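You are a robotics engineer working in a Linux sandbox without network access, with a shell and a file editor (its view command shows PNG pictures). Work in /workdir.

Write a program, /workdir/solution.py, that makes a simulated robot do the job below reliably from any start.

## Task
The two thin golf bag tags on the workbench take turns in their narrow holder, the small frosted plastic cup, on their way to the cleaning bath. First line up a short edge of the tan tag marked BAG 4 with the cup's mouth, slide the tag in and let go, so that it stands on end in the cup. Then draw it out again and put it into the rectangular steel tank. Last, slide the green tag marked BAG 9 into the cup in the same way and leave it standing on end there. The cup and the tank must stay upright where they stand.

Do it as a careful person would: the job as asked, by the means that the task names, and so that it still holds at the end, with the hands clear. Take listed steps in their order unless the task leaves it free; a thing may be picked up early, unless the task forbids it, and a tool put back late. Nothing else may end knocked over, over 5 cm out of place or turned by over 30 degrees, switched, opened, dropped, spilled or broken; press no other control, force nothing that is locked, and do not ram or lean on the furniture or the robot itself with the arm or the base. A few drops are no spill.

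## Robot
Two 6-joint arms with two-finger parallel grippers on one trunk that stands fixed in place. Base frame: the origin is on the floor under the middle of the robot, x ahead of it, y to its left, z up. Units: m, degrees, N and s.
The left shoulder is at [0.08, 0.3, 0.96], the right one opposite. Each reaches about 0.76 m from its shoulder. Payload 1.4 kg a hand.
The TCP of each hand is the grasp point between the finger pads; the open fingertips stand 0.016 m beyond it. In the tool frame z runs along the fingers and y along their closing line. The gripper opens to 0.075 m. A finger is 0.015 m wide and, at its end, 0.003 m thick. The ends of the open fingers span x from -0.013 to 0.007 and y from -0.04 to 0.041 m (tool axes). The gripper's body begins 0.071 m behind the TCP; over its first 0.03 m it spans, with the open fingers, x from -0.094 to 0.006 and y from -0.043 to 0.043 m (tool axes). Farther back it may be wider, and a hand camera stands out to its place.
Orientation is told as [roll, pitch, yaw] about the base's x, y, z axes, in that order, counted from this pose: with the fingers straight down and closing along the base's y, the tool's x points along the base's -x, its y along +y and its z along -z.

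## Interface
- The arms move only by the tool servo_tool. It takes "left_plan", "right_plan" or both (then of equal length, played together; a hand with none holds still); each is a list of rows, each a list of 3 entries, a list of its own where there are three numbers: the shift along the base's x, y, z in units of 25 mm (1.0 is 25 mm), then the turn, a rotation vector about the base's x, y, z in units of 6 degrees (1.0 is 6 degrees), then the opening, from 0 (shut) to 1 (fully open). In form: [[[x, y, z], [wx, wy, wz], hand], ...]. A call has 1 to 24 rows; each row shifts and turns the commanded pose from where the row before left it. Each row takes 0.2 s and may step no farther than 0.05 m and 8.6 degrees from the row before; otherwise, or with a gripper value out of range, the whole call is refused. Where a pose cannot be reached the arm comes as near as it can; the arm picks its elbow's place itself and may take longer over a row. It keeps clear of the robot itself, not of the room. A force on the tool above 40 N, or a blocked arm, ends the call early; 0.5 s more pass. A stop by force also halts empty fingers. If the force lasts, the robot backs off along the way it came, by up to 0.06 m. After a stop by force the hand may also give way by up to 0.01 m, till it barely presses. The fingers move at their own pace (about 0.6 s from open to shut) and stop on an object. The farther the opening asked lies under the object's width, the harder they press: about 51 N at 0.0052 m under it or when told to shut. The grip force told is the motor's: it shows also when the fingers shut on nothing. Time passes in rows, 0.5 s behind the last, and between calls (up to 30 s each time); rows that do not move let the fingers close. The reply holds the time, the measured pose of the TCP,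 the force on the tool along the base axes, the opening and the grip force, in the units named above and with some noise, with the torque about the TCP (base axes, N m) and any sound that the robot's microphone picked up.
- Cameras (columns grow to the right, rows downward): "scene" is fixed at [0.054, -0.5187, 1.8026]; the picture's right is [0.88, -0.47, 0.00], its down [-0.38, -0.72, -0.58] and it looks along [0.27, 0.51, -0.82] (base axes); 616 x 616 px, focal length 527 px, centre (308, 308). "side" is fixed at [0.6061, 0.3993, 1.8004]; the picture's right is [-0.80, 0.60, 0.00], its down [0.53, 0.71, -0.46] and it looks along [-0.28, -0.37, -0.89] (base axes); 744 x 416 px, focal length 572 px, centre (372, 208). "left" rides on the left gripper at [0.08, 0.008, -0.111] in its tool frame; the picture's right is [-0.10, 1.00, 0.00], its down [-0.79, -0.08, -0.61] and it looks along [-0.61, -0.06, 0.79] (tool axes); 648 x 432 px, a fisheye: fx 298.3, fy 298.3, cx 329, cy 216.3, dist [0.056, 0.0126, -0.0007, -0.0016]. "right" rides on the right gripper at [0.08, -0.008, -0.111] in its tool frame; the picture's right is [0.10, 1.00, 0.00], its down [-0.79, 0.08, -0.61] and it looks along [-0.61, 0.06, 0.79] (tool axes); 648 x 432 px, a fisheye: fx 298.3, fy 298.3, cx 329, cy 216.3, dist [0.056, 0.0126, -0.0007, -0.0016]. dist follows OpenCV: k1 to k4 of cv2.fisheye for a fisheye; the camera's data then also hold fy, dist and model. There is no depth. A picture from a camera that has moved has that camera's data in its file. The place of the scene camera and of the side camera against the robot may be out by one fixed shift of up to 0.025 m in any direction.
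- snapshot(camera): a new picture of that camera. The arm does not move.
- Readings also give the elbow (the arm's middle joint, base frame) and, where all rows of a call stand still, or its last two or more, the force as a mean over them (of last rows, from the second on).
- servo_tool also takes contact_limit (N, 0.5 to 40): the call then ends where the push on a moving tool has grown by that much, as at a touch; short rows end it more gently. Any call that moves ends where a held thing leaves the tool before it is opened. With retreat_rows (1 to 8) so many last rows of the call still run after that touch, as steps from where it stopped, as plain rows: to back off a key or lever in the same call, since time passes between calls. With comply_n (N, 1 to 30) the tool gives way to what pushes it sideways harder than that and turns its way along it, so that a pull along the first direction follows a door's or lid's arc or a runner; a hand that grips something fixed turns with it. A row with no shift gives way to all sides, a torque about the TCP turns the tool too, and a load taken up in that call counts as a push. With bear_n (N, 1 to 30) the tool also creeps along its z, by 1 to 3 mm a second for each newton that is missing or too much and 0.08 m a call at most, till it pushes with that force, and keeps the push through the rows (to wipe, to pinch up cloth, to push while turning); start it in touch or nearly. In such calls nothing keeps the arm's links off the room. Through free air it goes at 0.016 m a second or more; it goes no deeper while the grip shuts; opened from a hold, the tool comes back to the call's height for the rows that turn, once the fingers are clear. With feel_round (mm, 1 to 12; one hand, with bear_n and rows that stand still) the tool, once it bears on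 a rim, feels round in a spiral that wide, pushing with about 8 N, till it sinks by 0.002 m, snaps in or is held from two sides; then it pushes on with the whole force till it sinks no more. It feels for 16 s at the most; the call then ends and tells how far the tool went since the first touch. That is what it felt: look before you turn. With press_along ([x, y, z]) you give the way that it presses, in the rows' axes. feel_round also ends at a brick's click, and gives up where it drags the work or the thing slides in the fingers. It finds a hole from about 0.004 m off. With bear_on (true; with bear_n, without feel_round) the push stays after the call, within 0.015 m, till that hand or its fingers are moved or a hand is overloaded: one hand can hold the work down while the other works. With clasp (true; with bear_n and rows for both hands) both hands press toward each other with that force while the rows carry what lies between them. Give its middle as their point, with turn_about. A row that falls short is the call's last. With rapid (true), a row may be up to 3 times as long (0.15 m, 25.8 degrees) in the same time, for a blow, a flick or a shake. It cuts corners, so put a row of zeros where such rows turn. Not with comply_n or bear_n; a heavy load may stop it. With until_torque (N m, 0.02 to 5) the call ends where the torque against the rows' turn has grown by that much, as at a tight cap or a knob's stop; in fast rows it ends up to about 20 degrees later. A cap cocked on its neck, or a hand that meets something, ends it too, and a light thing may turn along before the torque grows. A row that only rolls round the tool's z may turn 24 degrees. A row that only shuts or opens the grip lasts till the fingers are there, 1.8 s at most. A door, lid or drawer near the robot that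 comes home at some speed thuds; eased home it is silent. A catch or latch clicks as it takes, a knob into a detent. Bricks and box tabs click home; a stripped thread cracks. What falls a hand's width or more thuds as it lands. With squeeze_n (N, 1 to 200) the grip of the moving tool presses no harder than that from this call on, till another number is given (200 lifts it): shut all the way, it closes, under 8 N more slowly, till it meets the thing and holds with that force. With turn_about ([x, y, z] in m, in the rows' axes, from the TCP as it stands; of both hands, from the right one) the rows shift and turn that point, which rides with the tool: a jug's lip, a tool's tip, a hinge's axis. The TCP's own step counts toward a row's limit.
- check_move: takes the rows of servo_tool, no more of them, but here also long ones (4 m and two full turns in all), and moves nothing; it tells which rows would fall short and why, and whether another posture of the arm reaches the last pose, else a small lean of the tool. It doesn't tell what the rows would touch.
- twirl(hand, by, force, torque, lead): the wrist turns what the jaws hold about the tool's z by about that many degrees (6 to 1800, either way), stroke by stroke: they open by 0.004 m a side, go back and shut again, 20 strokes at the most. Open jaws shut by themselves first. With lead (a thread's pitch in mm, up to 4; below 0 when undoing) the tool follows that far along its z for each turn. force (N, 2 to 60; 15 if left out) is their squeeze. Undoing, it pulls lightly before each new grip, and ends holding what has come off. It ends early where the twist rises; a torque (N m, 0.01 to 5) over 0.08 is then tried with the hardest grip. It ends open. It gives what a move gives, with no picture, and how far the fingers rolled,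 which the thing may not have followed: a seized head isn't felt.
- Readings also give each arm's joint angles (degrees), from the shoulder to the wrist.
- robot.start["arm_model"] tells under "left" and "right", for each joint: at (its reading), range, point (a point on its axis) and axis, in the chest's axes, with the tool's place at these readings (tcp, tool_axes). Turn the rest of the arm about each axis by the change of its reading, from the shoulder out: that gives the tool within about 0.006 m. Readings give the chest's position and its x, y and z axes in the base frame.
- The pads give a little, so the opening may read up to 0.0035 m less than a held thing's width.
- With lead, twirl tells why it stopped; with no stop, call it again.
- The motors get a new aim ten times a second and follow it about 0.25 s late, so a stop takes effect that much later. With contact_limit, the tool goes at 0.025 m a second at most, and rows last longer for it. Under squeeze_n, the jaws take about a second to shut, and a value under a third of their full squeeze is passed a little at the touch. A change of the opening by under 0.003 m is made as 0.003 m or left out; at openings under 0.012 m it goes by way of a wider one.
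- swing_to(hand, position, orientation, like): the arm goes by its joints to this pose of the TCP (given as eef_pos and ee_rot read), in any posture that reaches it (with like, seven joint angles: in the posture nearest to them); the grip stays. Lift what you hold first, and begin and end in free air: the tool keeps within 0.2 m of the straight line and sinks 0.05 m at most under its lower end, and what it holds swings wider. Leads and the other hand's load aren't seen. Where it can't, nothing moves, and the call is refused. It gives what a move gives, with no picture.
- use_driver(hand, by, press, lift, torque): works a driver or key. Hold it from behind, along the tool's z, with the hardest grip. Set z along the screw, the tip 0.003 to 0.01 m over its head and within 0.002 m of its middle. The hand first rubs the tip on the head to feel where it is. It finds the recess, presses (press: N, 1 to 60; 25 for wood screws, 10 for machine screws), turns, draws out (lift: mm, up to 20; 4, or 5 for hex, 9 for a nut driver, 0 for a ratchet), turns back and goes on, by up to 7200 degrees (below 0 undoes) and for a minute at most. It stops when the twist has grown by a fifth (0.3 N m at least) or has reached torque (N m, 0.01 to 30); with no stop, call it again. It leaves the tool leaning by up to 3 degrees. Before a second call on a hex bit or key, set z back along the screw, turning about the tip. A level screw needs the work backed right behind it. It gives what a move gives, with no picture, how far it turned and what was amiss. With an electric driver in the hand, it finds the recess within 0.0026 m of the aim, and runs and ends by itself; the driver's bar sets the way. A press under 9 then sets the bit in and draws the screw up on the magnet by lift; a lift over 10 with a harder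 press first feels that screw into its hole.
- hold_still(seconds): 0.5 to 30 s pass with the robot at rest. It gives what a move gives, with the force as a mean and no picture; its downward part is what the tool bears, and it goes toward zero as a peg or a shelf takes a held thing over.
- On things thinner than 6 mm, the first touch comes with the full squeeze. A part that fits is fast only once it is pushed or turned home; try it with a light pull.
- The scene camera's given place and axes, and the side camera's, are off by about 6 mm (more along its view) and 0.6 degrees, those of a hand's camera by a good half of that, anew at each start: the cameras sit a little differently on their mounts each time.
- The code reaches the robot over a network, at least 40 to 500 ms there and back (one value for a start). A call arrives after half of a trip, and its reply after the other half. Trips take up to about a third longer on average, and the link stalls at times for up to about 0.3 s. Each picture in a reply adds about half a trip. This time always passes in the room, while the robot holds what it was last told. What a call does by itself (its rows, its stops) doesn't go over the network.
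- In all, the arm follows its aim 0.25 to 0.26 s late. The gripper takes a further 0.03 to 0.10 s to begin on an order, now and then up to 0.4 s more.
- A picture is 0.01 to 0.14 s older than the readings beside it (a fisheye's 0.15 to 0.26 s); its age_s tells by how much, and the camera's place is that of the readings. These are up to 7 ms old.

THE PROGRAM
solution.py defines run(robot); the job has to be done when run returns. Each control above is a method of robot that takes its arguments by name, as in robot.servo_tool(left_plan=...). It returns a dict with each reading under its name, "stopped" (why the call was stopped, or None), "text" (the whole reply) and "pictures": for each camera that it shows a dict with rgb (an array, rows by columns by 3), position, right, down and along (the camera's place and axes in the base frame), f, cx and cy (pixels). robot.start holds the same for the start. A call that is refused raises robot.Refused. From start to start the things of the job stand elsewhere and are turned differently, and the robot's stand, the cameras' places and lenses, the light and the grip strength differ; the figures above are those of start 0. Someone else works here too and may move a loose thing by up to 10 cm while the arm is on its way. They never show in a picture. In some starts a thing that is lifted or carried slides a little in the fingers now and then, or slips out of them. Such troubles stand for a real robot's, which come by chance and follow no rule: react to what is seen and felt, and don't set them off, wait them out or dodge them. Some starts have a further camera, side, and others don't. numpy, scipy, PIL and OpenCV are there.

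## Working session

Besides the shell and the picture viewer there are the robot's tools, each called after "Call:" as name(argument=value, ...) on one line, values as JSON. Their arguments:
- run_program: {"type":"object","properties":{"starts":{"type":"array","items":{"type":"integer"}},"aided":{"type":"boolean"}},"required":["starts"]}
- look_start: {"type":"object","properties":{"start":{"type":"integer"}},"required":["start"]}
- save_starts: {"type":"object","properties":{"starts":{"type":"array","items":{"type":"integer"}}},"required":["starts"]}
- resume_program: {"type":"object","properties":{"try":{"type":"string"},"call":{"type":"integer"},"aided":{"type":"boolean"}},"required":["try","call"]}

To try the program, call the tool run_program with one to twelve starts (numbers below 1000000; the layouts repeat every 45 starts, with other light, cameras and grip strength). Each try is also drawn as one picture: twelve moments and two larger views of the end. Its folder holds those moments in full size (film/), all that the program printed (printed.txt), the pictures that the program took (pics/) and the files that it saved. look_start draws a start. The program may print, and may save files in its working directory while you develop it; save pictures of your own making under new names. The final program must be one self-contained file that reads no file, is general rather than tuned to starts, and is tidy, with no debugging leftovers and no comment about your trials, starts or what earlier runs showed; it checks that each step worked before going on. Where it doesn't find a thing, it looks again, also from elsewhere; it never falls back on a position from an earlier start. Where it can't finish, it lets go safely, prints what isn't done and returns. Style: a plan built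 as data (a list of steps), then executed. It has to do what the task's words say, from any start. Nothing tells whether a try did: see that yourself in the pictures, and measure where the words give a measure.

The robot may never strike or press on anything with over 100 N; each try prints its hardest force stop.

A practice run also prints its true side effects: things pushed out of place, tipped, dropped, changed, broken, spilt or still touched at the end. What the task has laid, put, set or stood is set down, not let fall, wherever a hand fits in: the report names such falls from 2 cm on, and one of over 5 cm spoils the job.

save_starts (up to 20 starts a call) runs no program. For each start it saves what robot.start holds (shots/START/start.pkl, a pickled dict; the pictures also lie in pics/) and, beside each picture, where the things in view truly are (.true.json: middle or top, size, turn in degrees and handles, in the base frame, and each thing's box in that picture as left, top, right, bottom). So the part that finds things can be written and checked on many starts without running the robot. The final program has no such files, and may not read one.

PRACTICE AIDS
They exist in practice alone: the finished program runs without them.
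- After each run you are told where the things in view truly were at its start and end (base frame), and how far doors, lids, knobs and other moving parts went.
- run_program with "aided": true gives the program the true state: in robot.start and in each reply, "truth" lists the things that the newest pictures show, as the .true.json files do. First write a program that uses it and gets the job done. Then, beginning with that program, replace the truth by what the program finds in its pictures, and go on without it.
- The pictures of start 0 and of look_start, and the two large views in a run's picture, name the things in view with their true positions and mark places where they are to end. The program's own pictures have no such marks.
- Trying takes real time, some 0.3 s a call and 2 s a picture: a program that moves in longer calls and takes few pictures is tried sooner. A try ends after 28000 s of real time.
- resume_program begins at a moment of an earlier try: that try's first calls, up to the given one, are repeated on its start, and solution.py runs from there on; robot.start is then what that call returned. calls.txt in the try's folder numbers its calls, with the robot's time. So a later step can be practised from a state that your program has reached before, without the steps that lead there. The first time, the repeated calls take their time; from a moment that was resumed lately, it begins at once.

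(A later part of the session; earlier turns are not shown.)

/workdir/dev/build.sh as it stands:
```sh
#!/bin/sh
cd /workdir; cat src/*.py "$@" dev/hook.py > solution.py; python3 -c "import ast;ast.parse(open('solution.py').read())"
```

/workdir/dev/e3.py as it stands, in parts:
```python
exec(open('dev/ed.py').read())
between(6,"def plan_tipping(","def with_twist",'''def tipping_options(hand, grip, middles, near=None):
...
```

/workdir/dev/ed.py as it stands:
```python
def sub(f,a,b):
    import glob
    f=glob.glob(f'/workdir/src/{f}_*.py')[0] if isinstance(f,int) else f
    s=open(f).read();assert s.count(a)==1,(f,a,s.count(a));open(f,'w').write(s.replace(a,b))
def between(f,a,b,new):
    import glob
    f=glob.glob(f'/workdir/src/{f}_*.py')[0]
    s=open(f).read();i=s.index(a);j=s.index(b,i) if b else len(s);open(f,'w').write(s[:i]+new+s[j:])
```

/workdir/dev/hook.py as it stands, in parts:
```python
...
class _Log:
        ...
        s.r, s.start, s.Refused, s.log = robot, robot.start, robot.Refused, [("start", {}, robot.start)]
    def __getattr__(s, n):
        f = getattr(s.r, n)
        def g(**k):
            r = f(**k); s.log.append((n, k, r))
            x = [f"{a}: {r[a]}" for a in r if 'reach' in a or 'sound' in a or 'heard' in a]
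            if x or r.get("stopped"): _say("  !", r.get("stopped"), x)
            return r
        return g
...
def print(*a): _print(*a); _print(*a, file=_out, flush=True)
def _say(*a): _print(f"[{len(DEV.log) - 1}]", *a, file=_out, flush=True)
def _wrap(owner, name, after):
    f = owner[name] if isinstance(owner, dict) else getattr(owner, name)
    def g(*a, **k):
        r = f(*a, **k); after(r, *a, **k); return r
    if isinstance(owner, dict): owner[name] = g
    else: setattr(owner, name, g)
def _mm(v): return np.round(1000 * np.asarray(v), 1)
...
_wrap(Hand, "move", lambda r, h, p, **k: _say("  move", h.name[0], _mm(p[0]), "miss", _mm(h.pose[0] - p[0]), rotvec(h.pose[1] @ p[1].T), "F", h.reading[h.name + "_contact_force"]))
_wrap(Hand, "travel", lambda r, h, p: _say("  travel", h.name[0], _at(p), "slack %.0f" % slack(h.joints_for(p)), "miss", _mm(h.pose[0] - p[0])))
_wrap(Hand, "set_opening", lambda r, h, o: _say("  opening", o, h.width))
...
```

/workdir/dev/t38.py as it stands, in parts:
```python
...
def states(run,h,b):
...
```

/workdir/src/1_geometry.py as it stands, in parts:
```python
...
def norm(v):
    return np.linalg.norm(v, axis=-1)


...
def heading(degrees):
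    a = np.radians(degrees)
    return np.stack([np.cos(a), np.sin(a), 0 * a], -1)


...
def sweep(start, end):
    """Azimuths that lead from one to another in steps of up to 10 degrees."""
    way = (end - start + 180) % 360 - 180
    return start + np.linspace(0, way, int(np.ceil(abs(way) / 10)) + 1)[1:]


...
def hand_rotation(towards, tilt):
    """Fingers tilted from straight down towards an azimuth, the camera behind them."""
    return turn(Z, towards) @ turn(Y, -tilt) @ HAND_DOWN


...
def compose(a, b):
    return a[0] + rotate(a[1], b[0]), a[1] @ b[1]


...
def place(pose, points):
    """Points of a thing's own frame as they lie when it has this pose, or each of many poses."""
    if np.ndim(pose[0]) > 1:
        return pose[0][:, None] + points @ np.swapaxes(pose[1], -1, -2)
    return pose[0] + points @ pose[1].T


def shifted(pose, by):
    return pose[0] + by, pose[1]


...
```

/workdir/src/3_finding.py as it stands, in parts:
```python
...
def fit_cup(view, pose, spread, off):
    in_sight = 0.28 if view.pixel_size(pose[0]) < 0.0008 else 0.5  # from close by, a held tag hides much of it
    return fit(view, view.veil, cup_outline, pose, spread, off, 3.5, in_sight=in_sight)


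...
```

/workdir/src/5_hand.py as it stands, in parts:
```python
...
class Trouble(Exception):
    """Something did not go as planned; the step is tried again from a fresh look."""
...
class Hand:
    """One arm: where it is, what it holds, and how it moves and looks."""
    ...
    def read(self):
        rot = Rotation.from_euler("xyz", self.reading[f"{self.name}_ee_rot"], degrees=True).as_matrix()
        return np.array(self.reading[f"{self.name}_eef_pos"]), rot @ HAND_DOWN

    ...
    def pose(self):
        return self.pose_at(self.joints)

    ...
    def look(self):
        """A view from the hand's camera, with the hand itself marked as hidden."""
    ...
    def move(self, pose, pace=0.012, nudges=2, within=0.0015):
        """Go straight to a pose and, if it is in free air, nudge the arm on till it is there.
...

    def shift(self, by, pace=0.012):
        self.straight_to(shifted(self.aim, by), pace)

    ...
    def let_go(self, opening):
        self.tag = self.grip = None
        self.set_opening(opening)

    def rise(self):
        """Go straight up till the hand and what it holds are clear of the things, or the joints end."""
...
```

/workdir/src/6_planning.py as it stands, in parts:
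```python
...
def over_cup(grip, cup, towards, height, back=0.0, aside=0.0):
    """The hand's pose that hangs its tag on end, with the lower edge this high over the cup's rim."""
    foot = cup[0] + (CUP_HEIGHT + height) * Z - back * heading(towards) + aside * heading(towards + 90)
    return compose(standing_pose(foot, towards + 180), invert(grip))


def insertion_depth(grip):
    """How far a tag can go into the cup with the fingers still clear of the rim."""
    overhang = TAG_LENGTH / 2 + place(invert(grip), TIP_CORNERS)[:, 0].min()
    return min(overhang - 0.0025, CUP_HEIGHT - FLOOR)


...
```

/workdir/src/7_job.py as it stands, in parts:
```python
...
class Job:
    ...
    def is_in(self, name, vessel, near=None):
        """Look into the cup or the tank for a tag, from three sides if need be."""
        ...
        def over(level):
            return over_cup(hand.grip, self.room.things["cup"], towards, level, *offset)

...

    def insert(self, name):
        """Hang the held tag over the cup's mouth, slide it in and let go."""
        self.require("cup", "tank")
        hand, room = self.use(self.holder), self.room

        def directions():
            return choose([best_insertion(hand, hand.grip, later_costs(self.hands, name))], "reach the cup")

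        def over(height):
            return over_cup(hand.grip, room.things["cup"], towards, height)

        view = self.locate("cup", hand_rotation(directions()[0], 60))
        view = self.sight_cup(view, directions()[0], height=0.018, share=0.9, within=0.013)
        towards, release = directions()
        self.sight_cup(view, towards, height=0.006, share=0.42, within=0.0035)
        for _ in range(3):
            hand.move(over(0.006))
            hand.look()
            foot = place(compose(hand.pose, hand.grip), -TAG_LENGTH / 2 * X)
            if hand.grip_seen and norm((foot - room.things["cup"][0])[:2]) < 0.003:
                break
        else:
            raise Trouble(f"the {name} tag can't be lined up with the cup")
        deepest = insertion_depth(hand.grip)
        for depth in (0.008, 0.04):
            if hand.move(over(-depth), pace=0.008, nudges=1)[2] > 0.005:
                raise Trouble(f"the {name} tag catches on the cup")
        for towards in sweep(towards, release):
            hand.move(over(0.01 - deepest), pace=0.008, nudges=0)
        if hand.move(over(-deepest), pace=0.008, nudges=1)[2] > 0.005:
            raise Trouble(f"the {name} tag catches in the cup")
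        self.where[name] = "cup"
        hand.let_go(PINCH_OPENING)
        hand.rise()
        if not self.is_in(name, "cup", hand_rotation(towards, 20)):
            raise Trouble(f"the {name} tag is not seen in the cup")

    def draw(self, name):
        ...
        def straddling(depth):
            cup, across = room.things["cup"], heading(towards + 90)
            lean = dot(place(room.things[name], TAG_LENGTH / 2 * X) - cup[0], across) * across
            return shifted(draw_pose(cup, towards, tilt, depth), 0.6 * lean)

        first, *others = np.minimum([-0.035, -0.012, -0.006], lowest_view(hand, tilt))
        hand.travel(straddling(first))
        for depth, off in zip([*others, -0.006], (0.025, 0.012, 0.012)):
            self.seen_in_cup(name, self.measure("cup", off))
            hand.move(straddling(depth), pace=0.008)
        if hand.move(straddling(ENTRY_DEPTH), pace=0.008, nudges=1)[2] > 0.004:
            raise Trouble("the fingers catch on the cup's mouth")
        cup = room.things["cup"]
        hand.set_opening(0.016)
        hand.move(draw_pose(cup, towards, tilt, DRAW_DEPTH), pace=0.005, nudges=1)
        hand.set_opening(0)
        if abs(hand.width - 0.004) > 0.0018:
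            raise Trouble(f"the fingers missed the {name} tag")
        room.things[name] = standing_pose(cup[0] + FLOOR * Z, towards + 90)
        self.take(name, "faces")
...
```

View /workdir/dev/v.png

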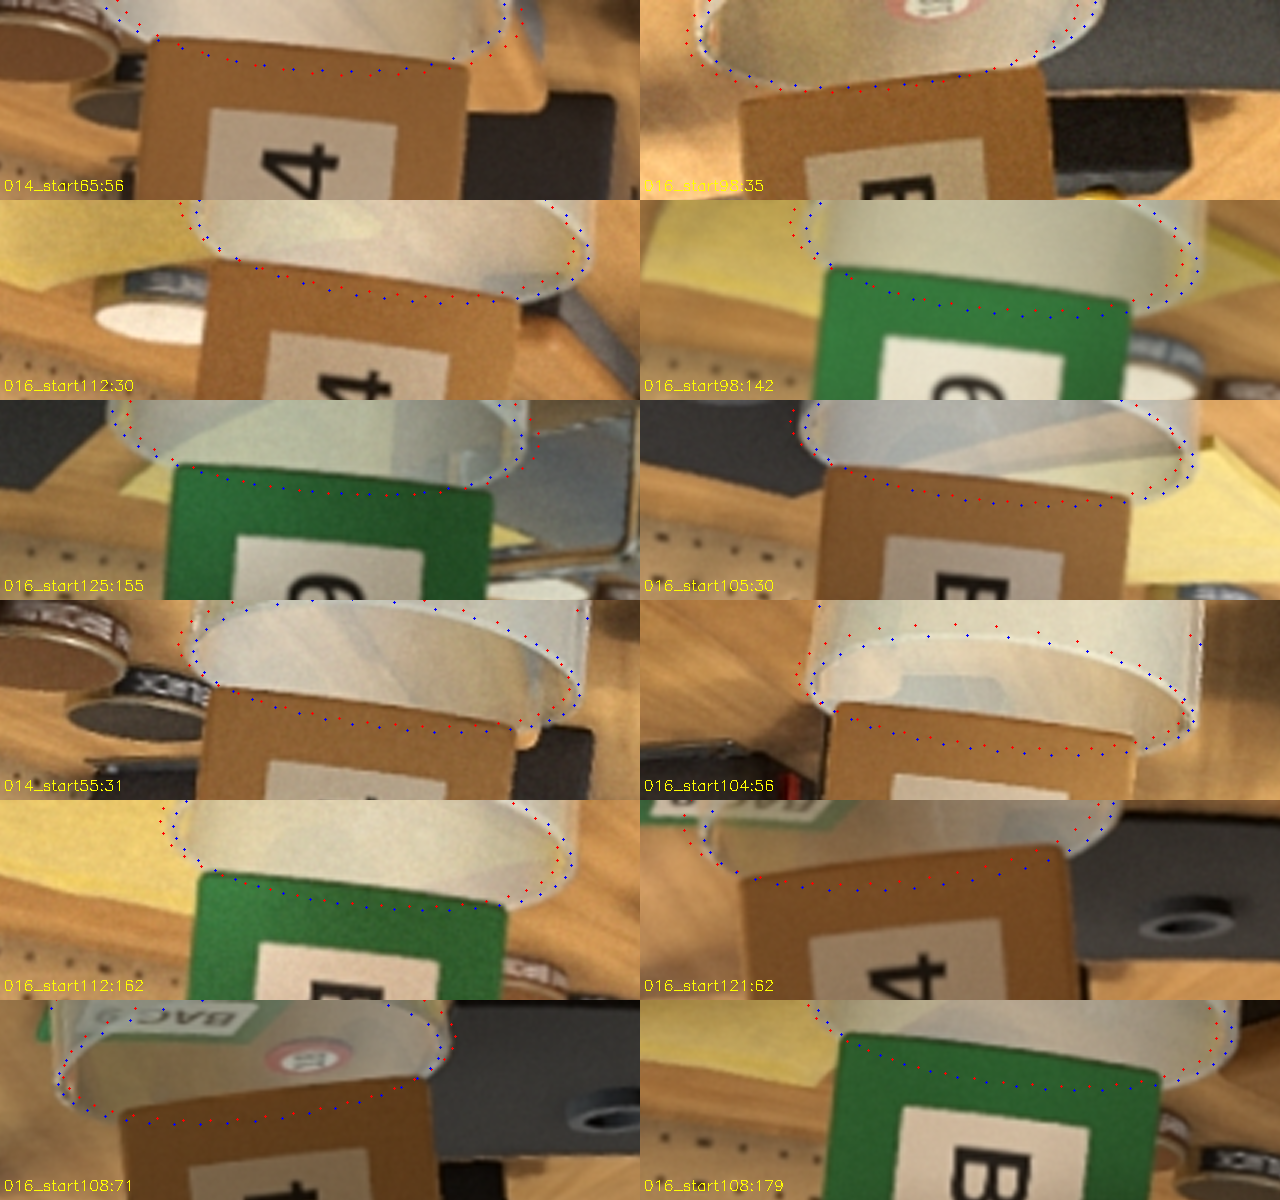

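```bash
cd /workdir; cp -r src dev/src_016; cat dev/ed.py; python3 - <<'E'
exec(open('dev/ed.py').read())
sub(5,'''    def shift(self, by, pace=0.012):
''','''    def lower(self, pose):
        """Come down to a pose by ever shorter steps, so as not to overshoot; returns whether the way was free."""
        self.move(shifted(pose, 0.006 * Z), pace=0.008, nudges=0)
        for longest in (0.006, 0.004, 0.003):
            way = pose[0] - self.pose[0]
            if way[2] < -0.0012:
                self.shift(way * min(0.8, longest / norm(way)))
        return self.pose[0][2] - pose[0][2] < 0.004

    def shift(self, by, pace=0.012):
''')
sub(6,'overhang - 0.0025','overhang - 0.003')
between(7,'''        for _ in range(3):
            hand.move(over(0.006))''','''        hand.rise()
        if not self.is_in(name, "cup", hand_rotation(towards, 20)):''','''        self.line_up(towards)
        deepest = insertion_depth(hand.grip)
        if not hand.lower(over(-0.008)) or hand.move(over(-0.04), pace=0.008, nudges=1)[2] > 0.01:
            raise Trouble(f"the {name} tag catches on the cup")
        for towards in sweep(towards, release):
            hand.move(over(0.014 - deepest), pace=0.008, nudges=0)
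        if not hand.lower(over(-deepest)):
            raise Trouble(f"the {name} tag catches in the cup")
        self.where[name] = "cup"
        hand.let_go(TAG_WIDTH + 0.005)
''')
sub(7,'''    def insert(self, name):
''','''    def line_up(self, towards):
        """Bring the tag's lower edge over the middle of the mouth, going by the rim on both sides of it."""
        hand, things, across = self.hand, self.room.things, heading(towards + 90)
        for _ in range(4):
            hand.move(over_cup(hand.grip, things["cup"], towards, 0.006))
            seen, share = fit_cup(hand.look(), things["cup"], [0.0025] * 3 + [0.8] * 3, 0.005)
            if share > 0.25:
                aside = dot(place(seen, CUP_HEIGHT * Z) - things["cup"][0], across)
                things["cup"] = shifted(things["cup"], aside * across)
            miss = place(compose(hand.pose, hand.grip), -TAG_LENGTH / 2 * X) - things["cup"][0]
            if hand.grip_seen and norm(miss[:2]) < 0.004 and abs(dot(miss, across)) < 0.002:
                return
        raise Trouble(f"the {hand.tag} tag can't be lined up with the cup")

    def insert(self, name):
''')
sub(7,'''        if hand.move(straddling(ENTRY_DEPTH), pace=0.008, nudges=1)[2] > 0.004:
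''','''        if not hand.lower(straddling(ENTRY_DEPTH)):
''')
E
grep -n "def insert" -A32 src/7_job.py; cat dev/t14.py | head -30
```

```text
def sub(f,a,b):
    import glob
    f=glob.glob(f'/workdir/src/{f}_*.py')[0] if isinstance(f,int) else f
    s=open(f).read();assert s.count(a)==1,(f,a,s.count(a));open(f,'w').write(s.replace(a,b))
def between(f,a,b,new):
    import glob
    f=glob.glob(f'/workdir/src/{f}_*.py')[0]
    s=open(f).read();i=s.index(a);j=s.index(b,i) if b else len(s);open(f,'w').write(s[:i]+new+s[j:])
226:    def insert(self, name):
227-        """Hang the held tag over the cup's mouth, slide it in and let go."""
228-        self.require("cup", "tank")
229-        hand, room = self.use(self.holder), self.room
230-
231-        def directions():
232-            return choose([best_insertion(hand, hand.grip, later_costs(self.hands, name))], "reach the cup")
233-
234-        def over(height):
235-            return over_cup(hand.grip, room.things["cup"], towards, height)
236-
237-        view = self.locate("cup", hand_rotation(directions()[0], 60))
238-        view = self.sight_cup(view, directions()[0], height=0.018, share=0.9, within=0.013)
239-        towards, release = directions()
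240-        self.sight_cup(view, towards, height=0.006, share=0.42, within=0.0035)
241-        self.line_up(towards)
242-        deepest = insertion_depth(hand.grip)
243-        if not hand.lower(over(-0.008)) or hand.move(over(-0.04), pace=0.008, nudges=1)[2] > 0.01:
244-            raise Trouble(f"the {name} tag catches on the cup")
245-        for towards in sweep(towards, release):
246-            hand.move(over(0.014 - deepest), pace=0.008, nudges=0)
247-        if not hand.lower(over(-deepest)):
248-            raise Trouble(f"the {name} tag catches in the cup")
249-        self.where[name] = "cup"
250-        hand.let_go(TAG_WIDTH + 0.005)
251-        hand.rise()
252-        if not self.is_in(name, "cup", hand_rotation(towards, 20)):
253-            raise Trouble(f"the {name} tag is not seen in the cup")
254-
255-    def draw(self, name):
256-        """Take the tag in the cup by its faces and lift it out."""
257-        room = self.room
258-        self.require("cup", "tank")
exec(open('dev/pre.py').read())
AREA=(np.array([.5,-.05,BENCH]),(.26,.6))
for s in range(int(sys.argv[1]),int(sys.argv[2])):
    st,T=truth_of(s)
    for c in('scene','side'):
        v=View(st['pictures'][c]);out=f'{s:2} {c:5}';D=(.012,1);t=time.time();E=[];bad=False
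        for nm,h,z in(('tan',0,.0025),('green',0,.0025),('cup',.045,0),('tank',.075,0)):
            r=find(v,nm,AREA,D)
            if r is None: out+=f' | {nm} --'.ljust(24);bad=True;continue
            p=r[0][0]+h*Z;d=p-v.pose[0];p=p+d*(BENCH+h+z-p[2])/d[2];e=(p-T[nm][0])[:2]*1000;E.append(e)
            out+=f' | {nm} {r[1]:.2f} {e[0]:.0f},{e[1]:.0f}'.ljust(24);bad|=r[1]<.7
        sp=np.ptp(E,axis=0).max()
        print(out,f'{time.time()-t:.1f}s spread {sp:.0f}','!' if bad or sp>14 else '',flush=True)
```

```bash
cd /workdir; cat dev/build.sh; python3 - <<'E'
exec(open('dev/ed.py').read())
sub('dev/hook.py','''    def __getattr__(s, n):''','''        if globals().get("NO_SIDE"): s.start = {**robot.start, "pictures": {k: v for k, v in robot.start["pictures"].items() if k != "side"}}
    def __getattr__(s, n):''')
E
(python3 dev/t14.py 0 30 > /tmp/a.txt & python3 dev/t14.py 30 60 > /tmp/b.txt; wait); cat /tmp/a.txt /tmp/b.txt | grep scene | grep '!' | cut -c1-140
```

```text
#!/bin/sh
cd /workdir; cat src/*.py "$@" dev/hook.py > solution.py; python3 -c "import ast;ast.parse(open('solution.py').read())"
 0 scene | tan 1.00 12,1         | green 1.00 12,1       | cup 0.66 11,-1        | tank 0.99 14,-1       4.1s spread 3 !
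 9 scene | tan 1.00 -0,21        | green 1.00 -0,22      | cup 0.66 -2,20        | tank 0.96 1,23        5.6s spread 3 !
12 scene | tan 1.00 -19,-9       | green --              | cup 0.89 -22,-11      | tank 0.97 -21,-12     5.5s spread 4 !
19 scene | tan 1.00 12,-0        | green 1.00 13,-0      | cup 0.67 11,-3        | tank 0.87 9,-1        5.0s spread 3 !
21 scene | tan 1.00 -10,16       | green 1.00 -10,16     | cup 0.65 -12,14       | tank 0.89 -10,17      5.4s spread 2 !
28 scene | tan 1.00 -29,-0       | green 1.00 -28,-0     | cup 0.91 -28,1        | tank --               3.3s spread 1 !
33 scene | tan 1.00 19,-12       | green 1.00 19,-13     | cup 0.66 19,-10       | tank 0.98 19,-10      4.2s spread 3 !
36 scene | tan 1.00 2,-11        | green 1.00 3,-12      | cup 0.65 3,-8         | tank 1.00 3,-8        3.0s spread 4 !
45 scene | tan 1.00 3,27         | green 1.00 5,26       | cup 0.70 3,26         | tank 0.95 6,32        6.6s spread 6 !
58 scene | tan 1.00 -8,16        | green 1.00 -9,17      | cup 0.67 -9,17        | tank 0.98 -9,14       2.3s spread 3 !
59 scene | tan 1.00 -14,-14      | green 1.00 -14,-16    | cup 0.86 -16,-11      | tank --               4.9s spread 5 !
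```

```bash
cd /workdir; echo 'NO_SIDE = True' > dev/noside.py; sh dev/build.sh dev/noside.py
```

```text
(no output)
```

Call:
run_program(starts=[12,28,59,135,154,156,171,144])

```text
start 12: the program ran to its end; ended at 297 s after 143 calls; force stops 0; side effects: none; picture: runs/020_start12/film.png
truly, at the start (base frame, m): bag tag middle [0.412, -0.071, 0.882], turned -133.0 degrees; dosing cup top [0.513, -0.077, 0.884], turned 82.0 degrees; ultrasonic pot top [0.444, 0.287, 0.884], turned 15.0 degrees; bag tag middle [0.503, -0.212, 0.882], turned -83.0 degrees; red ball marker middle [0.57, -0.266, 0.882], turned 90.0 degrees; lift-out tank of the ultrasonic bath middle [0.444, 0.287, 0.93], turned 15.0 degrees; clear dosing cup middle [0.513, -0.077, 0.925], turned 82.0 degrees; start button of the shoe dryer middle [0.543, 0.668, 0.915], slid to -0.0 (shut 0.0, open 0.003); trolley battery middle [0.62, 0.525, 0.955], turned -90.0 degrees; trolley battery middle [0.62, 0.355, 0.955], turned -90.0 degrees; blow button of the air compressor middle [0.665, -0.515, 0.932], slid to -0.0 (shut 0.0, open 0.003)
truly, at the end (base frame, m): bag tag middle [0.465, 0.284, 0.905], turned -174.0 degrees; dosing cup top [0.511, -0.076, 0.884], turned 82.0 degrees; ultrasonic pot top [0.444, 0.287, 0.884], turned 15.0 degrees; bag tag middle [0.511, -0.077, 0.926], turned 24.0 degrees; screw of the shaft vise middle [0.34, -0.72, 0.961], turned to 0.0 degrees (shut 0.0, open 2880.0); jaw of the shaft vise middle [0.469, -0.72, 0.944], slid to 0.0 (shut 0.0, open 0.048); lift-out tank of the ultrasonic bath middle [0.444, 0.287, 0.93], turned 15.0 degrees; start button of the shoe dryer middle [0.543, 0.668, 0.915], slid to -0.0 (shut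 0.0, open 0.003)
truly, parts that move: start button of the shoe dryer slides from 0 (shut) to 3 (open) mm: -0 at the start, -0 to -0 on the way, -0 at the end; blow button of the air compressor slides from 0 (shut) to 3 (open) mm: -0 at the start, -0 to -0 on the way, -0 at the end; screw of the shaft vise turns from 0 (shut) to 2880 (open) degrees: 0 at the start, 0 to 0 on the way, 0 at the end; jaw of the shaft vise slides from 0 (shut) to 48 (open) mm: 0 at the start, 0 to 0 on the way, 0 at the end; power switch of the battery charger turns from -7 (shut) to 7 (open) degrees: -7 at the start, -7 to -7 on the way, -7 at the end
pick up the tan tag
stand the tan tag in the cup
draw the tan tag out of the cup
put the tan tag into the tank
pick up the green tag
stand the green tag in the cup
Done.
calls 143 cpu 71

start 28: the program ran to its end; ended at 305 s after 169 calls; force stops 0; side effects: none; picture: runs/020_start28/film.png
truly, at the start (base frame, m): bag tag middle [0.356, -0.131, 0.882], turned -142.0 degrees; dosing cup top [0.52, -0.027, 0.884], turned 131.0 degrees; ultrasonic pot top [0.402, 0.19, 0.884], turned 103.0 degrees; bag tag middle [0.416, -0.046, 0.882], turned -177.0 degrees; screw of the shaft vise middle [0.29, -0.57, 0.961], turned to 0.0 degrees (shut 0.0, open 2880.0); lift-out tank of the ultrasonic bath middle [0.402, 0.19, 0.93], turned 103.0 degrees; jaw of the shaft vise middle [0.419, -0.57, 0.944], slid to 0.0 (shut 0.0, open 0.048); wooden shoe brush middle [0.57, 0.3, 0.899], turned -90.0 degrees; trolley battery middle [0.57, 0.505, 0.955], turned -90.0 degrees; blow button of the air compressor middle [0.615, -0.365, 0.932], slid to -0.0 (shut 0.0, open 0.003); clear dosing cup middle [0.52, -0.027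, 0.925], turned 131.0 degrees; red ball marker middle [0.52, -0.198, 0.882], turned 90.0 degrees
truly, at the end (base frame, m): bag tag middle [0.408, 0.171, 0.905], turned 103.0 degrees; dosing cup top [0.518, -0.026, 0.884], turned 131.0 degrees; ultrasonic pot top [0.402, 0.19, 0.884], turned 103.0 degrees; bag tag middle [0.516, -0.024, 0.926], turned 149.0 degrees; screw of the shaft vise middle [0.29, -0.57, 0.961], turned to 0.0 degrees (shut 0.0, open 2880.0); jaw of the shaft vise middle [0.419, -0.57, 0.944], slid to 0.0 (shut 0.0, open 0.048); trolley battery middle [0.57, 0.505, 0.955], turned -90.0 degrees; trolley battery middle [0.57, 0.675, 0.955], turned -90.0 degrees; lift-out tank of the ultrasonic bath middle [0.402, 0.19, 0.93], turned 103.0 degrees
truly, parts that move: screw of the shaft vise turns from 0 (shut) to 2880 (open) degrees: 0 at the start, 0 to 0 on the way, 0 at the end; jaw of the shaft vise slides from 0 (shut) to 48 (open) mm: 0 at the start, 0 to 0 on the way, 0 at the end; blow button of the air compressor slides from 0 (shut) to 3 (open) mm: -0 at the start, -0 to -0 on the way, -0 at the end; orange tees drawer of the parts cabinet slides from 0 (shut) to 110 (open) mm: 0 at the start, 0 to 0 on the way, 0 at the end; black tees drawer of the parts cabinet slides from 0 (shut) to 110 (open) mm: 0 at the start, 0 to 0 on the way, 0 at the end; green tees drawer of the parts cabinet slides from 0 (shut) to 110 (open) mm: 0 at the start, 0 to 0 on the way, 0 at the end
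pick up the tan tag
stand the tan tag in the cup
draw the tan tag out of the cup
put the tan tag into the tank
pick up the green tag
stand the green tag in the cup
Done.
calls 169 cpu 77

start 59: the program ran to its end; ended at 387 s after 205 calls; force stops 0; side effects: none; picture: runs/020_start59/film.png
truly, at the start (base frame, m): bag tag middle [0.547, -0.1, 0.882], turned -21.0 degrees; dosing cup top [0.528, 0.06, 0.884], turned -18.0 degrees; ultrasonic pot top [0.395, 0.221, 0.884], turned 92.0 degrees; bag tag middle [0.479, -0.23, 0.882], turned -124.0 degrees; lift-out tank of the ultrasonic bath middle [0.395, 0.221, 0.93], turned 92.0 degrees; red ball marker middle [0.57, -0.273, 0.882], turned 90.0 degrees; trolley battery middle [0.62, 0.355, 0.955], turned -90.0 degrees; trolley battery middle [0.62, 0.525, 0.955], turned -90.0 degrees; start button of the shoe dryer middle [0.543, 0.668, 0.915], slid to -0.0 (shut 0.0, open 0.003); clear dosing cup middle [0.528, 0.06, 0.925], turned -18.0 degrees; wooden shoe brush middle [0.62, 0.15, 0.899], turned -90.0 degrees; blow button of the air compressor middle [0.665, -0.515, 0.932], slid to -0.0 (shut 0.0, open 0.003); screw of the shaft vise middle [0.34, -0.72, 0.961], turned to 0.0 degrees (shut 0.0, open 2880.0); power switch of the air compressor middle [0.503, 0.31, 0.525], turned to -7.0 degrees (shut -7.0, open 7.0)
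truly, at the end (base frame, m): bag tag middle [0.384, 0.198, 0.905], turned -94.0 degrees; dosing cup top [0.528, 0.061, 0.884], turned -18.0 degrees; ultrasonic pot top [0.395, 0.221, 0.884], turned 92.0 degrees; bag tag middle [0.526, 0.059, 0.926], turned -142.0 degrees; screw of the shaft vise middle [0.34, -0.72, 0.961], turned to 0.0 degrees (shut 0.0, open 2880.0); jaw of the shaft vise middle [0.469, -0.72, 0.944], slid to 0.0 (shut 0.0, open 0.048); lift-out tank of the ultrasonic bath middle [0.395, 0.221, 0.93], turned 92.0 degrees
truly, parts that move: start button of the shoe dryer slides from 0 (shut) to 3 (open) mm: -0 at the start, -0 to -0 on the way, -0 at the end; blow button of the air compressor slides from 0 (shut) to 3 (open) mm: -0 at the start, -0 to -0 on the way, -0 at the end; screw of the shaft vise turns from 0 (shut) to 2880 (open) degrees: 0 at the start, 0 to 0 on the way, 0 at the end; power switch of the air compressor turns from -7 (shut) to 7 (open) degrees: -7 at the start, -7 to -7 on the way, -7 at the end; jaw of the shaft vise slides from 0 (shut) to 48 (open) mm: 0 at the start, 0 to 0 on the way, 0 at the end; yellow tees drawer of the parts cabinet slides from 0 (shut) to 110 (open) mm: 0 at the start, 0 to 0 on the way, 0 at the end
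pick up the tan tag
  trouble: the tan tag is not seen under the hand
  stock tan bench at call 35
pick up the tan tag
stand the tan tag in the cup
draw the tan tag out of the cup
put the tan tag into the tank
pick up the green tag
stand the green tag in the cup
Done.
calls 205 cpu 91

start 135: the program ran to its end; ended at 285 s after 159 calls; force stops 0; side effects: none; picture: runs/020_start135/film.png
truly, at the start (base frame, m): bag tag middle [0.342, 0.094, 0.882], turned 13.0 degrees; dosing cup top [0.511, 0.11, 0.884], turned 67.0 degrees; ultrasonic pot top [0.459, 0.271, 0.884], turned -94.0 degrees; bag tag middle [0.532, -0.096, 0.882], turned -99.0 degrees; screw of the shaft vise middle [0.29, -0.62, 0.961], turned to 0.0 degrees (shut 0.0, open 2880.0); lift-out tank of the ultrasonic bath middle [0.459, 0.271, 0.93], turned -94.0 degrees; jaw of the shaft vise middle [0.419, -0.62, 0.944], slid to 0.0 (shut 0.0, open 0.048); wooden shoe brush middle [0.57, 0.25, 0.899], turned -90.0 degrees; clear dosing cup middle [0.511, 0.11, 0.925], turned 67.0 degrees; trolley battery middle [0.57, 0.455, 0.955], turned -90.0 degrees; blow button of the air compressor middle [0.615, -0.415, 0.932], slid to -0.0 (shut 0.0, open 0.003); trolley battery middle [0.57, 0.625, 0.955], turned -90.0 degrees; red ball marker middle [0.52, -0.169, 0.882], turned 90.0 degrees
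truly, at the end (base frame, m): bag tag middle [0.455, 0.25, 0.905], turned -101.0 degrees; dosing cup top [0.51, 0.109, 0.884], turned 68.0 degrees; ultrasonic pot top [0.459, 0.271, 0.884], turned -94.0 degrees; bag tag middle [0.513, 0.111, 0.926], turned 43.0 degrees; screw of the shaft vise middle [0.29, -0.62, 0.961], turned to 0.0 degrees (shut 0.0, open 2880.0); jaw of the shaft vise middle [0.419, -0.62, 0.944], slid to 0.0 (shut 0.0, open 0.048); trolley battery middle [0.57, 0.455, 0.955], turned -90.0 degrees; trolley battery middle [0.57, 0.625, 0.955], turned -90.0 degrees; lift-out tank of the ultrasonic bath middle [0.459, 0.271, 0.93], turned -94.0 degrees; start button of the shoe dryer middle [0.493, 0.768, 0.915], slid to -0.0 (shut 0.0, open 0.003)
truly, parts that move: screw of the shaft vise turns from 0 (shut) to 2880 (open) degrees: 0 at the start, 0 to 0 on the way, 0 at the end; jaw of the shaft vise slides from 0 (shut) to 48 (open) mm: 0 at the start, 0 to 0 on the way, 0 at the end; blow button of the air compressor slides from 0 (shut) to 3 (open) mm: -0 at the start, -0 to -0 on the way, -0 at the end; start button of the shoe dryer slides from 0 (shut) to 3 (open) mm: -0 at the start, -0 to -0 on the way, -0 at the end; green tees drawer of the parts cabinet slides from 0 (shut) to 110 (open) mm: 0 at the start, 0 to 0 on the way, 0 at the end; power switch of the battery charger turns from -7 (shut) to 7 (open) degrees: -7 at the start, -7 to -7 on the way, -7 at the end
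pick up the tan tag
stand the tan tag in the cup
draw the tan tag out of the cup
put the tan tag into the tank
pick up the green tag
stand the green tag in the cup
Done.
calls 159 cpu 68

start 154: the program ran to its end; ended at 269 s after 172 calls; force stops 0; side effects: none; picture: runs/020_start154/film.png
truly, at the start (base frame, m): bag tag middle [0.48, -0.248, 0.882], turned 35.0 degrees; dosing cup top [0.505, -0.103, 0.884], turned -91.0 degrees; ultrasonic pot top [0.5, 0.009, 0.884], turned -174.0 degrees; bag tag middle [0.426, -0.381, 0.882], turned 7.0 degrees; screw of the shaft vise middle [0.29, -0.57, 0.961], turned to 0.0 degrees (shut 0.0, open 2880.0); jaw of the shaft vise middle [0.419, -0.57, 0.944], slid to 0.0 (shut 0.0, open 0.048); wooden shoe brush middle [0.57, 0.3, 0.899], turned -90.0 degrees; red ball marker middle [0.52, -0.45, 0.882], turned 90.0 degrees; trolley battery middle [0.57, 0.505, 0.955], turned -90.0 degrees; lift-out tank of the ultrasonic bath middle [0.5, 0.009, 0.93], turned -174.0 degrees; blow button of the air compressor middle [0.615, -0.365, 0.932], slid to -0.0 (shut 0.0, open 0.003)
truly, at the end (base frame, m): bag tag middle [0.532, 0.006, 0.905], turned -82.0 degrees; dosing cup top [0.506, -0.104, 0.884], turned -90.0 degrees; ultrasonic pot top [0.5, 0.009, 0.884], turned -174.0 degrees; bag tag middle [0.502, -0.105, 0.926], turned 23.0 degrees; screw of the shaft vise middle [0.29, -0.57, 0.961], turned to 0.0 degrees (shut 0.0, open 2880.0); jaw of the shaft vise middle [0.419, -0.57, 0.944], slid to 0.0 (shut 0.0, open 0.048); trolley battery middle [0.57, 0.505, 0.955], turned -90.0 degrees; red ball marker middle [0.52, -0.45, 0.882], turned 90.0 degrees; trolley battery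 middle [0.57, 0.675, 0.955], turned -90.0 degrees
truly, parts that move: screw of the shaft vise turns from 0 (shut) to 2880 (open) degrees: 0 at the start, 0 to 0 on the way, 0 at the end; jaw of the shaft vise slides from 0 (shut) to 48 (open) mm: 0 at the start, 0 to 0 on the way, 0 at the end; blow button of the air compressor slides from 0 (shut) to 3 (open) mm: -0 at the start, -0 to -0 on the way, -0 at the end; black tees drawer of the parts cabinet slides from 0 (shut) to 110 (open) mm: 0 at the start, 0 to 0 on the way, 0 at the end; tan tees drawer of the parts cabinet slides from 0 (shut) to 110 (open) mm: 0 at the start, 0 to 0 on the way, 0 at the end; orange tees drawer of the parts cabinet slides from 0 (shut) to 110 (open) mm: 0 at the start, 0 to 0 on the way, 0 at the end; green tees drawer of the parts cabinet slides from 0 (shut) to 110 (open) mm: 0 at the start, 0 to 0 on the way, 0 at the end
pick up the tan tag
  trouble: the tan tag is not seen under the hand
  stock tan bench at call 10
pick up the tan tag
stand the tan tag in the cup
draw the tan tag out of the cup
put the tan tag into the tank
pick up the green tag
stand the green tag in the cup
Done.
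calls 172 cpu 76

start 156: the program ran to its end; ended at 246 s after 131 calls; force stops 0; side effects: none; picture: runs/020_start156/film.png
truly, at the start (base frame, m): bag tag middle [0.426, -0.08, 0.882], turned 90.0 degrees; dosing cup top [0.501, 0.05, 0.884], turned -146.0 degrees; ultrasonic pot top [0.371, 0.236, 0.884], turned 117.0 degrees; bag tag middle [0.431, -0.225, 0.882], turned 123.0 degrees; screw of the shaft vise middle [0.29, -0.57, 0.961], turned to 0.0 degrees (shut 0.0, open 2880.0); lift-out tank of the ultrasonic bath middle [0.371, 0.236, 0.93], turned 117.0 degrees; jaw of the shaft vise middle [0.419, -0.57, 0.944], slid to 0.0 (shut 0.0, open 0.048); wooden shoe brush middle [0.57, 0.3, 0.899], turned -90.0 degrees; red ball marker middle [0.451, -0.3, 0.882], turned 90.0 degrees; clear dosing cup middle [0.501, 0.05, 0.925], turned -146.0 degrees; trolley battery middle [0.57, 0.505, 0.955], turned -90.0 degrees; blow button of the air compressor middle [0.615, -0.365, 0.932], slid to -0.0 (shut 0.0, open 0.003)
truly, at the end (base frame, m): bag tag middle [0.363, 0.246, 0.905], turned 128.0 degrees; dosing cup top [0.5, 0.049, 0.884], turned -144.0 degrees; ultrasonic pot top [0.371, 0.236, 0.884], turned 117.0 degrees; bag tag middle [0.504, 0.052, 0.926], turned 39.0 degrees; screw of the shaft vise middle [0.29, -0.57, 0.961], turned to 0.0 degrees (shut 0.0, open 2880.0); jaw of the shaft vise middle [0.419, -0.57, 0.944], slid to 0.0 (shut 0.0, open 0.048); lift-out tank of the ultrasonic bath middle [0.371, 0.236, 0.93], turned 117.0 degrees; trolley battery middle [0.57, 0.505, 0.955], turned -90.0 degrees; red ball marker middle [0.451, -0.3, 0.882], turned 90.0 degrees; trolley battery middle [0.57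, 0.675, 0.955], turned -90.0 degrees
truly, parts that move: screw of the shaft vise turns from 0 (shut) to 2880 (open) degrees: 0 at the start, 0 to 0 on the way, 0 at the end; jaw of the shaft vise slides from 0 (shut) to 48 (open) mm: 0 at the start, 0 to 0 on the way, 0 at the end; blow button of the air compressor slides from 0 (shut) to 3 (open) mm: -0 at the start, -0 to -0 on the way, -0 at the end; orange tees drawer of the parts cabinet slides from 0 (shut) to 110 (open) mm: 0 at the start, 0 to 0 on the way, 0 at the end; green tees drawer of the parts cabinet slides from 0 (shut) to 110 (open) mm: 0 at the start, 0 to 0 on the way, 0 at the end
pick up the tan tag
stand the tan tag in the cup
draw the tan tag out of the cup
put the tan tag into the tank
pick up the green tag
stand the green tag in the cup
Done.
calls 131 cpu 60

start 171: the program ran to its end; ended at 315 s after 177 calls; force stops 0; side effects: none; picture: runs/020_start171/film.png
truly, at the start (base frame, m): bag tag middle [0.384, -0.274, 0.882], turned 35.0 degrees; dosing cup top [0.537, -0.29, 0.884], turned 158.0 degrees; ultrasonic pot top [0.445, -0.041, 0.884], turned -37.0 degrees; bag tag middle [0.511, -0.403, 0.882], turned -69.0 degrees; screw of the shaft vise middle [0.29, -0.62, 0.961], turned to 0.0 degrees (shut 0.0, open 2880.0); jaw of the shaft vise middle [0.419, -0.62, 0.944], slid to 0.0 (shut 0.0, open 0.048); wooden shoe brush middle [0.57, 0.25, 0.899], turned -90.0 degrees; trolley battery middle [0.57, 0.455, 0.955], turned -90.0 degrees; red ball marker middle [0.52, -0.515, 0.882], turned 90.0 degrees; clear dosing cup middle [0.537, -0.29, 0.925], turned 158.0 degrees; lift-out tank of the ultrasonic bath middle [0.445, -0.041, 0.93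], turned -37.0 degrees; blow button of the air compressor middle [0.615, -0.415, 0.932], slid to -0.0 (shut 0.0, open 0.003); trolley battery middle [0.57, 0.625, 0.955], turned -90.0 degrees
truly, at the end (base frame, m): bag tag middle [0.469, -0.048, 0.905], turned -29.0 degrees; dosing cup top [0.537, -0.289, 0.884], turned 158.0 degrees; ultrasonic pot top [0.445, -0.041, 0.884], turned -37.0 degrees; bag tag middle [0.535, -0.289, 0.926], turned -1.0 degrees; screw of the shaft vise middle [0.29, -0.62, 0.961], turned to 0.0 degrees (shut 0.0, open 2880.0); jaw of the shaft vise middle [0.419, -0.62, 0.944], slid to 0.0 (shut 0.0, open 0.048); trolley battery middle [0.57, 0.455, 0.955], turned -90.0 degrees; red ball marker middle [0.52, -0.515, 0.882], turned 90.0 degrees; trolley battery middle [0.57, 0.625, 0.955], turned -90.0 degrees
truly, parts that move: screw of the shaft vise turns from 0 (shut) to 2880 (open) degrees: 0 at the start, 0 to 0 on the way, 0 at the end; jaw of the shaft vise slides from 0 (shut) to 48 (open) mm: 0 at the start, 0 to 0 on the way, 0 at the end; blow button of the air compressor slides from 0 (shut) to 3 (open) mm: -0 at the start, -0 to -0 on the way, -0 at the end; start button of the shoe dryer slides from 0 (shut) to 3 (open) mm: -0 at the start, -0 to -0 on the way, -0 at the end; tan tees drawer of the parts cabinet slides from 0 (shut) to 110 (open) mm: 0 at the start, 0 to 0 on the way, 0 at the end; black tees drawer of the parts cabinet slides from 0 (shut) to 110 (open) mm: 0 at the start, 0 to 0 on the way, 0 at the end
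pick up the tan tag
stand the tan tag in the cup
draw the tan tag out of the cup
put the tan tag into the tank
pick up the green tag
  trouble: the green tag is not seen under the hand
  stock green bench at call 135
pick up the green tag
stand the green tag in the cup
Done.
calls 177 cpu 74

start 144: the program ran to its end; ended at 357 s after 211 calls; force stops 0; side effects: none; picture: runs/020_start144/film.png
truly, at the start (base frame, m): bag tag middle [0.375, -0.188, 0.882], turned 162.0 degrees; dosing cup top [0.481, -0.002, 0.884], turned 108.0 degrees; ultrasonic pot top [0.444, 0.2, 0.884], turned -178.0 degrees; bag tag middle [0.496, -0.144, 0.882], turned 113.0 degrees; screw of the shaft vise middle [0.29, -0.47, 0.961], turned to 0.0 degrees (shut 0.0, open 2880.0); jaw of the shaft vise middle [0.419, -0.47, 0.944], slid to 0.0 (shut 0.0, open 0.048); lift-out tank of the ultrasonic bath middle [0.444, 0.2, 0.93], turned -178.0 degrees; wooden shoe brush middle [0.57, 0.4, 0.899], turned -90.0 degrees; clear dosing cup middle [0.481, -0.002, 0.925], turned 108.0 degrees; red ball marker middle [0.52, -0.244, 0.882], turned 90.0 degrees; trolley battery middle [0.57, 0.605, 0.955], turned -90.0 degrees; blow button of the air compressor middle [0.615, -0.265, 0.932], slid to -0.0 (shut 0.0, open 0.003); polishing cloth middle [0.702, 0.168, 0.883], its own corners [[0.603, 0.271, 0.884], [0.597, 0.074, 0.883], [0.796, 0.068, 0.883], [0.802, 0.265, 0.884]], 100% lying open
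truly, at the end (base frame, m): bag tag middle [0.466, 0.193, 0.905], turned -170.0 degrees; dosing cup top [0.484, -0.005, 0.884], turned 108.0 degrees; ultrasonic pot top [0.444, 0.2, 0.884], turned -178.0 degrees; bag tag middle [0.48, -0.008, 0.926], turned -147.0 degrees; screw of the shaft vise middle [0.29, -0.47, 0.961], turned to 0.0 degrees (shut 0.0, open 2880.0); jaw of the shaft vise middle [0.419, -0.47, 0.944], slid to 0.0 (shut 0.0, open 0.048); trolley battery middle [0.57, 0.605, 0.955], turned -90.0 degrees; wooden shoe brush middle [0.57, 0.4, 0.899], turned -90.0 degrees
truly, parts that move: screw of the shaft vise turns from 0 (shut) to 2880 (open) degrees: 0 at the start, 0 to 0 on the way, 0 at the end; jaw of the shaft vise slides from 0 (shut) to 48 (open) mm: 0 at the start, 0 to 0 on the way, 0 at the end; blow button of the air compressor slides from 0 (shut) to 3 (open) mm: -0 at the start, -0 to -0 on the way, -0 at the end; black tees drawer of the parts cabinet slides from 0 (shut) to 110 (open) mm: 0 at the start, 0 to 0 on the way, 0 at the end
pick up the tan tag
stand the tan tag in the cup
draw the tan tag out of the cup
put the tan tag into the tank
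pick up the green tag
  trouble: the green tag is not seen under the hand
  stock green bench at call 141
pick up the green tag
stand the green tag in the cup
Done.
calls 211 cpu 91
```

```bash
cd /workdir; python3 - <<'E'
exec(open('dev/pre.py').read())
import collections
for d in sorted(glob.glob('runs/020_*')):
    S=pickle.load(open(d+'/states.pkl','rb'));L=pickle.load(open(d+'/log.pkl','rb'))
    out=[]
    for tag in TAGS:
        ks=[i for i,s in S.items() if s['by'][0][0]=='line_up' and s['tag']==tag]
        s=S[ks[-1]];hn=s['hand']
        j=next(i for i in range(ks[-1],len(L)) if L[i][0]=='servo_tool' and L[i][1][hn+'_plan'][-1][2]>.5)
        h=Hand.__new__(Hand);h.name=hn;h.offsets=s['offsets'];h.reading=L[j-1][2]
        foot=place(compose(h.pose,s['grip']),-TAG_LENGTH/2*X)-s['things']['cup'][0]
        out.append(f"{tag} looks {len(ks)} calls {j-ks[-1]} foot {np.round(foot*1000,1)} zmiss {1000*(foot[2]-CUP_HEIGHT+insertion_depth(s['grip'])):.1f}")
    print(d[5:],*out,sep=' | ')
E
python3 - <<'E'
exec(open('/workdir/dev/ed.py').read())
sub('/workdir/dev/hook.py','''_wrap(Hand, "travel"''','''_wrap(Hand, "lower", lambda r, h, p: _say("  lower", h.name[0], r, "miss", _mm(h.pose[0] - p[0])))
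_wrap(Hand, "travel"''')
E
```

```text
020_start12 | tan looks 1 calls 7 foot [ 0.1  0.1 19.7] zmiss 0.6 | green looks 1 calls 8 foot [ 0.1 -0.8 18.7] zmiss -0.5
020_start135 | tan looks 1 calls 7 foot [-1.7 -1.5 20. ] zmiss -0.1 | green looks 1 calls 8 foot [-0.9  0.6 19.2] zmiss 0.4
020_start144 | tan looks 1 calls 7 foot [ 1.  -0.3 20.6] zmiss 0.3 | green looks 1 calls 6 foot [ 0.1 -1.  20.8] zmiss 0.4
020_start154 | tan looks 1 calls 7 foot [ 1.   0.2 19.3] zmiss -0.4 | green looks 1 calls 7 foot [ 1.1 -1.9 19.9] zmiss 0.4
020_start156 | tan looks 1 calls 9 foot [-2.5  0.5 18.1] zmiss -0.8 | green looks 1 calls 6 foot [-1.2  1.3 21.2] zmiss 1.1
020_start171 | tan looks 2 calls 11 foot [ 1.7  0.1 19.8] zmiss 0.5 | green looks 1 calls 8 foot [ 1.3 -0.9 20.1] zmiss 0.6
020_start28 | tan looks 1 calls 6 foot [ 0.7 -0.7 19.1] zmiss 0.4 | green looks 1 calls 7 foot [-0.6  0.  20.5] zmiss 0.8
020_start59 | tan looks 1 calls 9 foot [-2.   1.3 20.5] zmiss 0.2 | green looks 1 calls 6 foot [ 0.   0.2 20.3] zmiss 0.8
```

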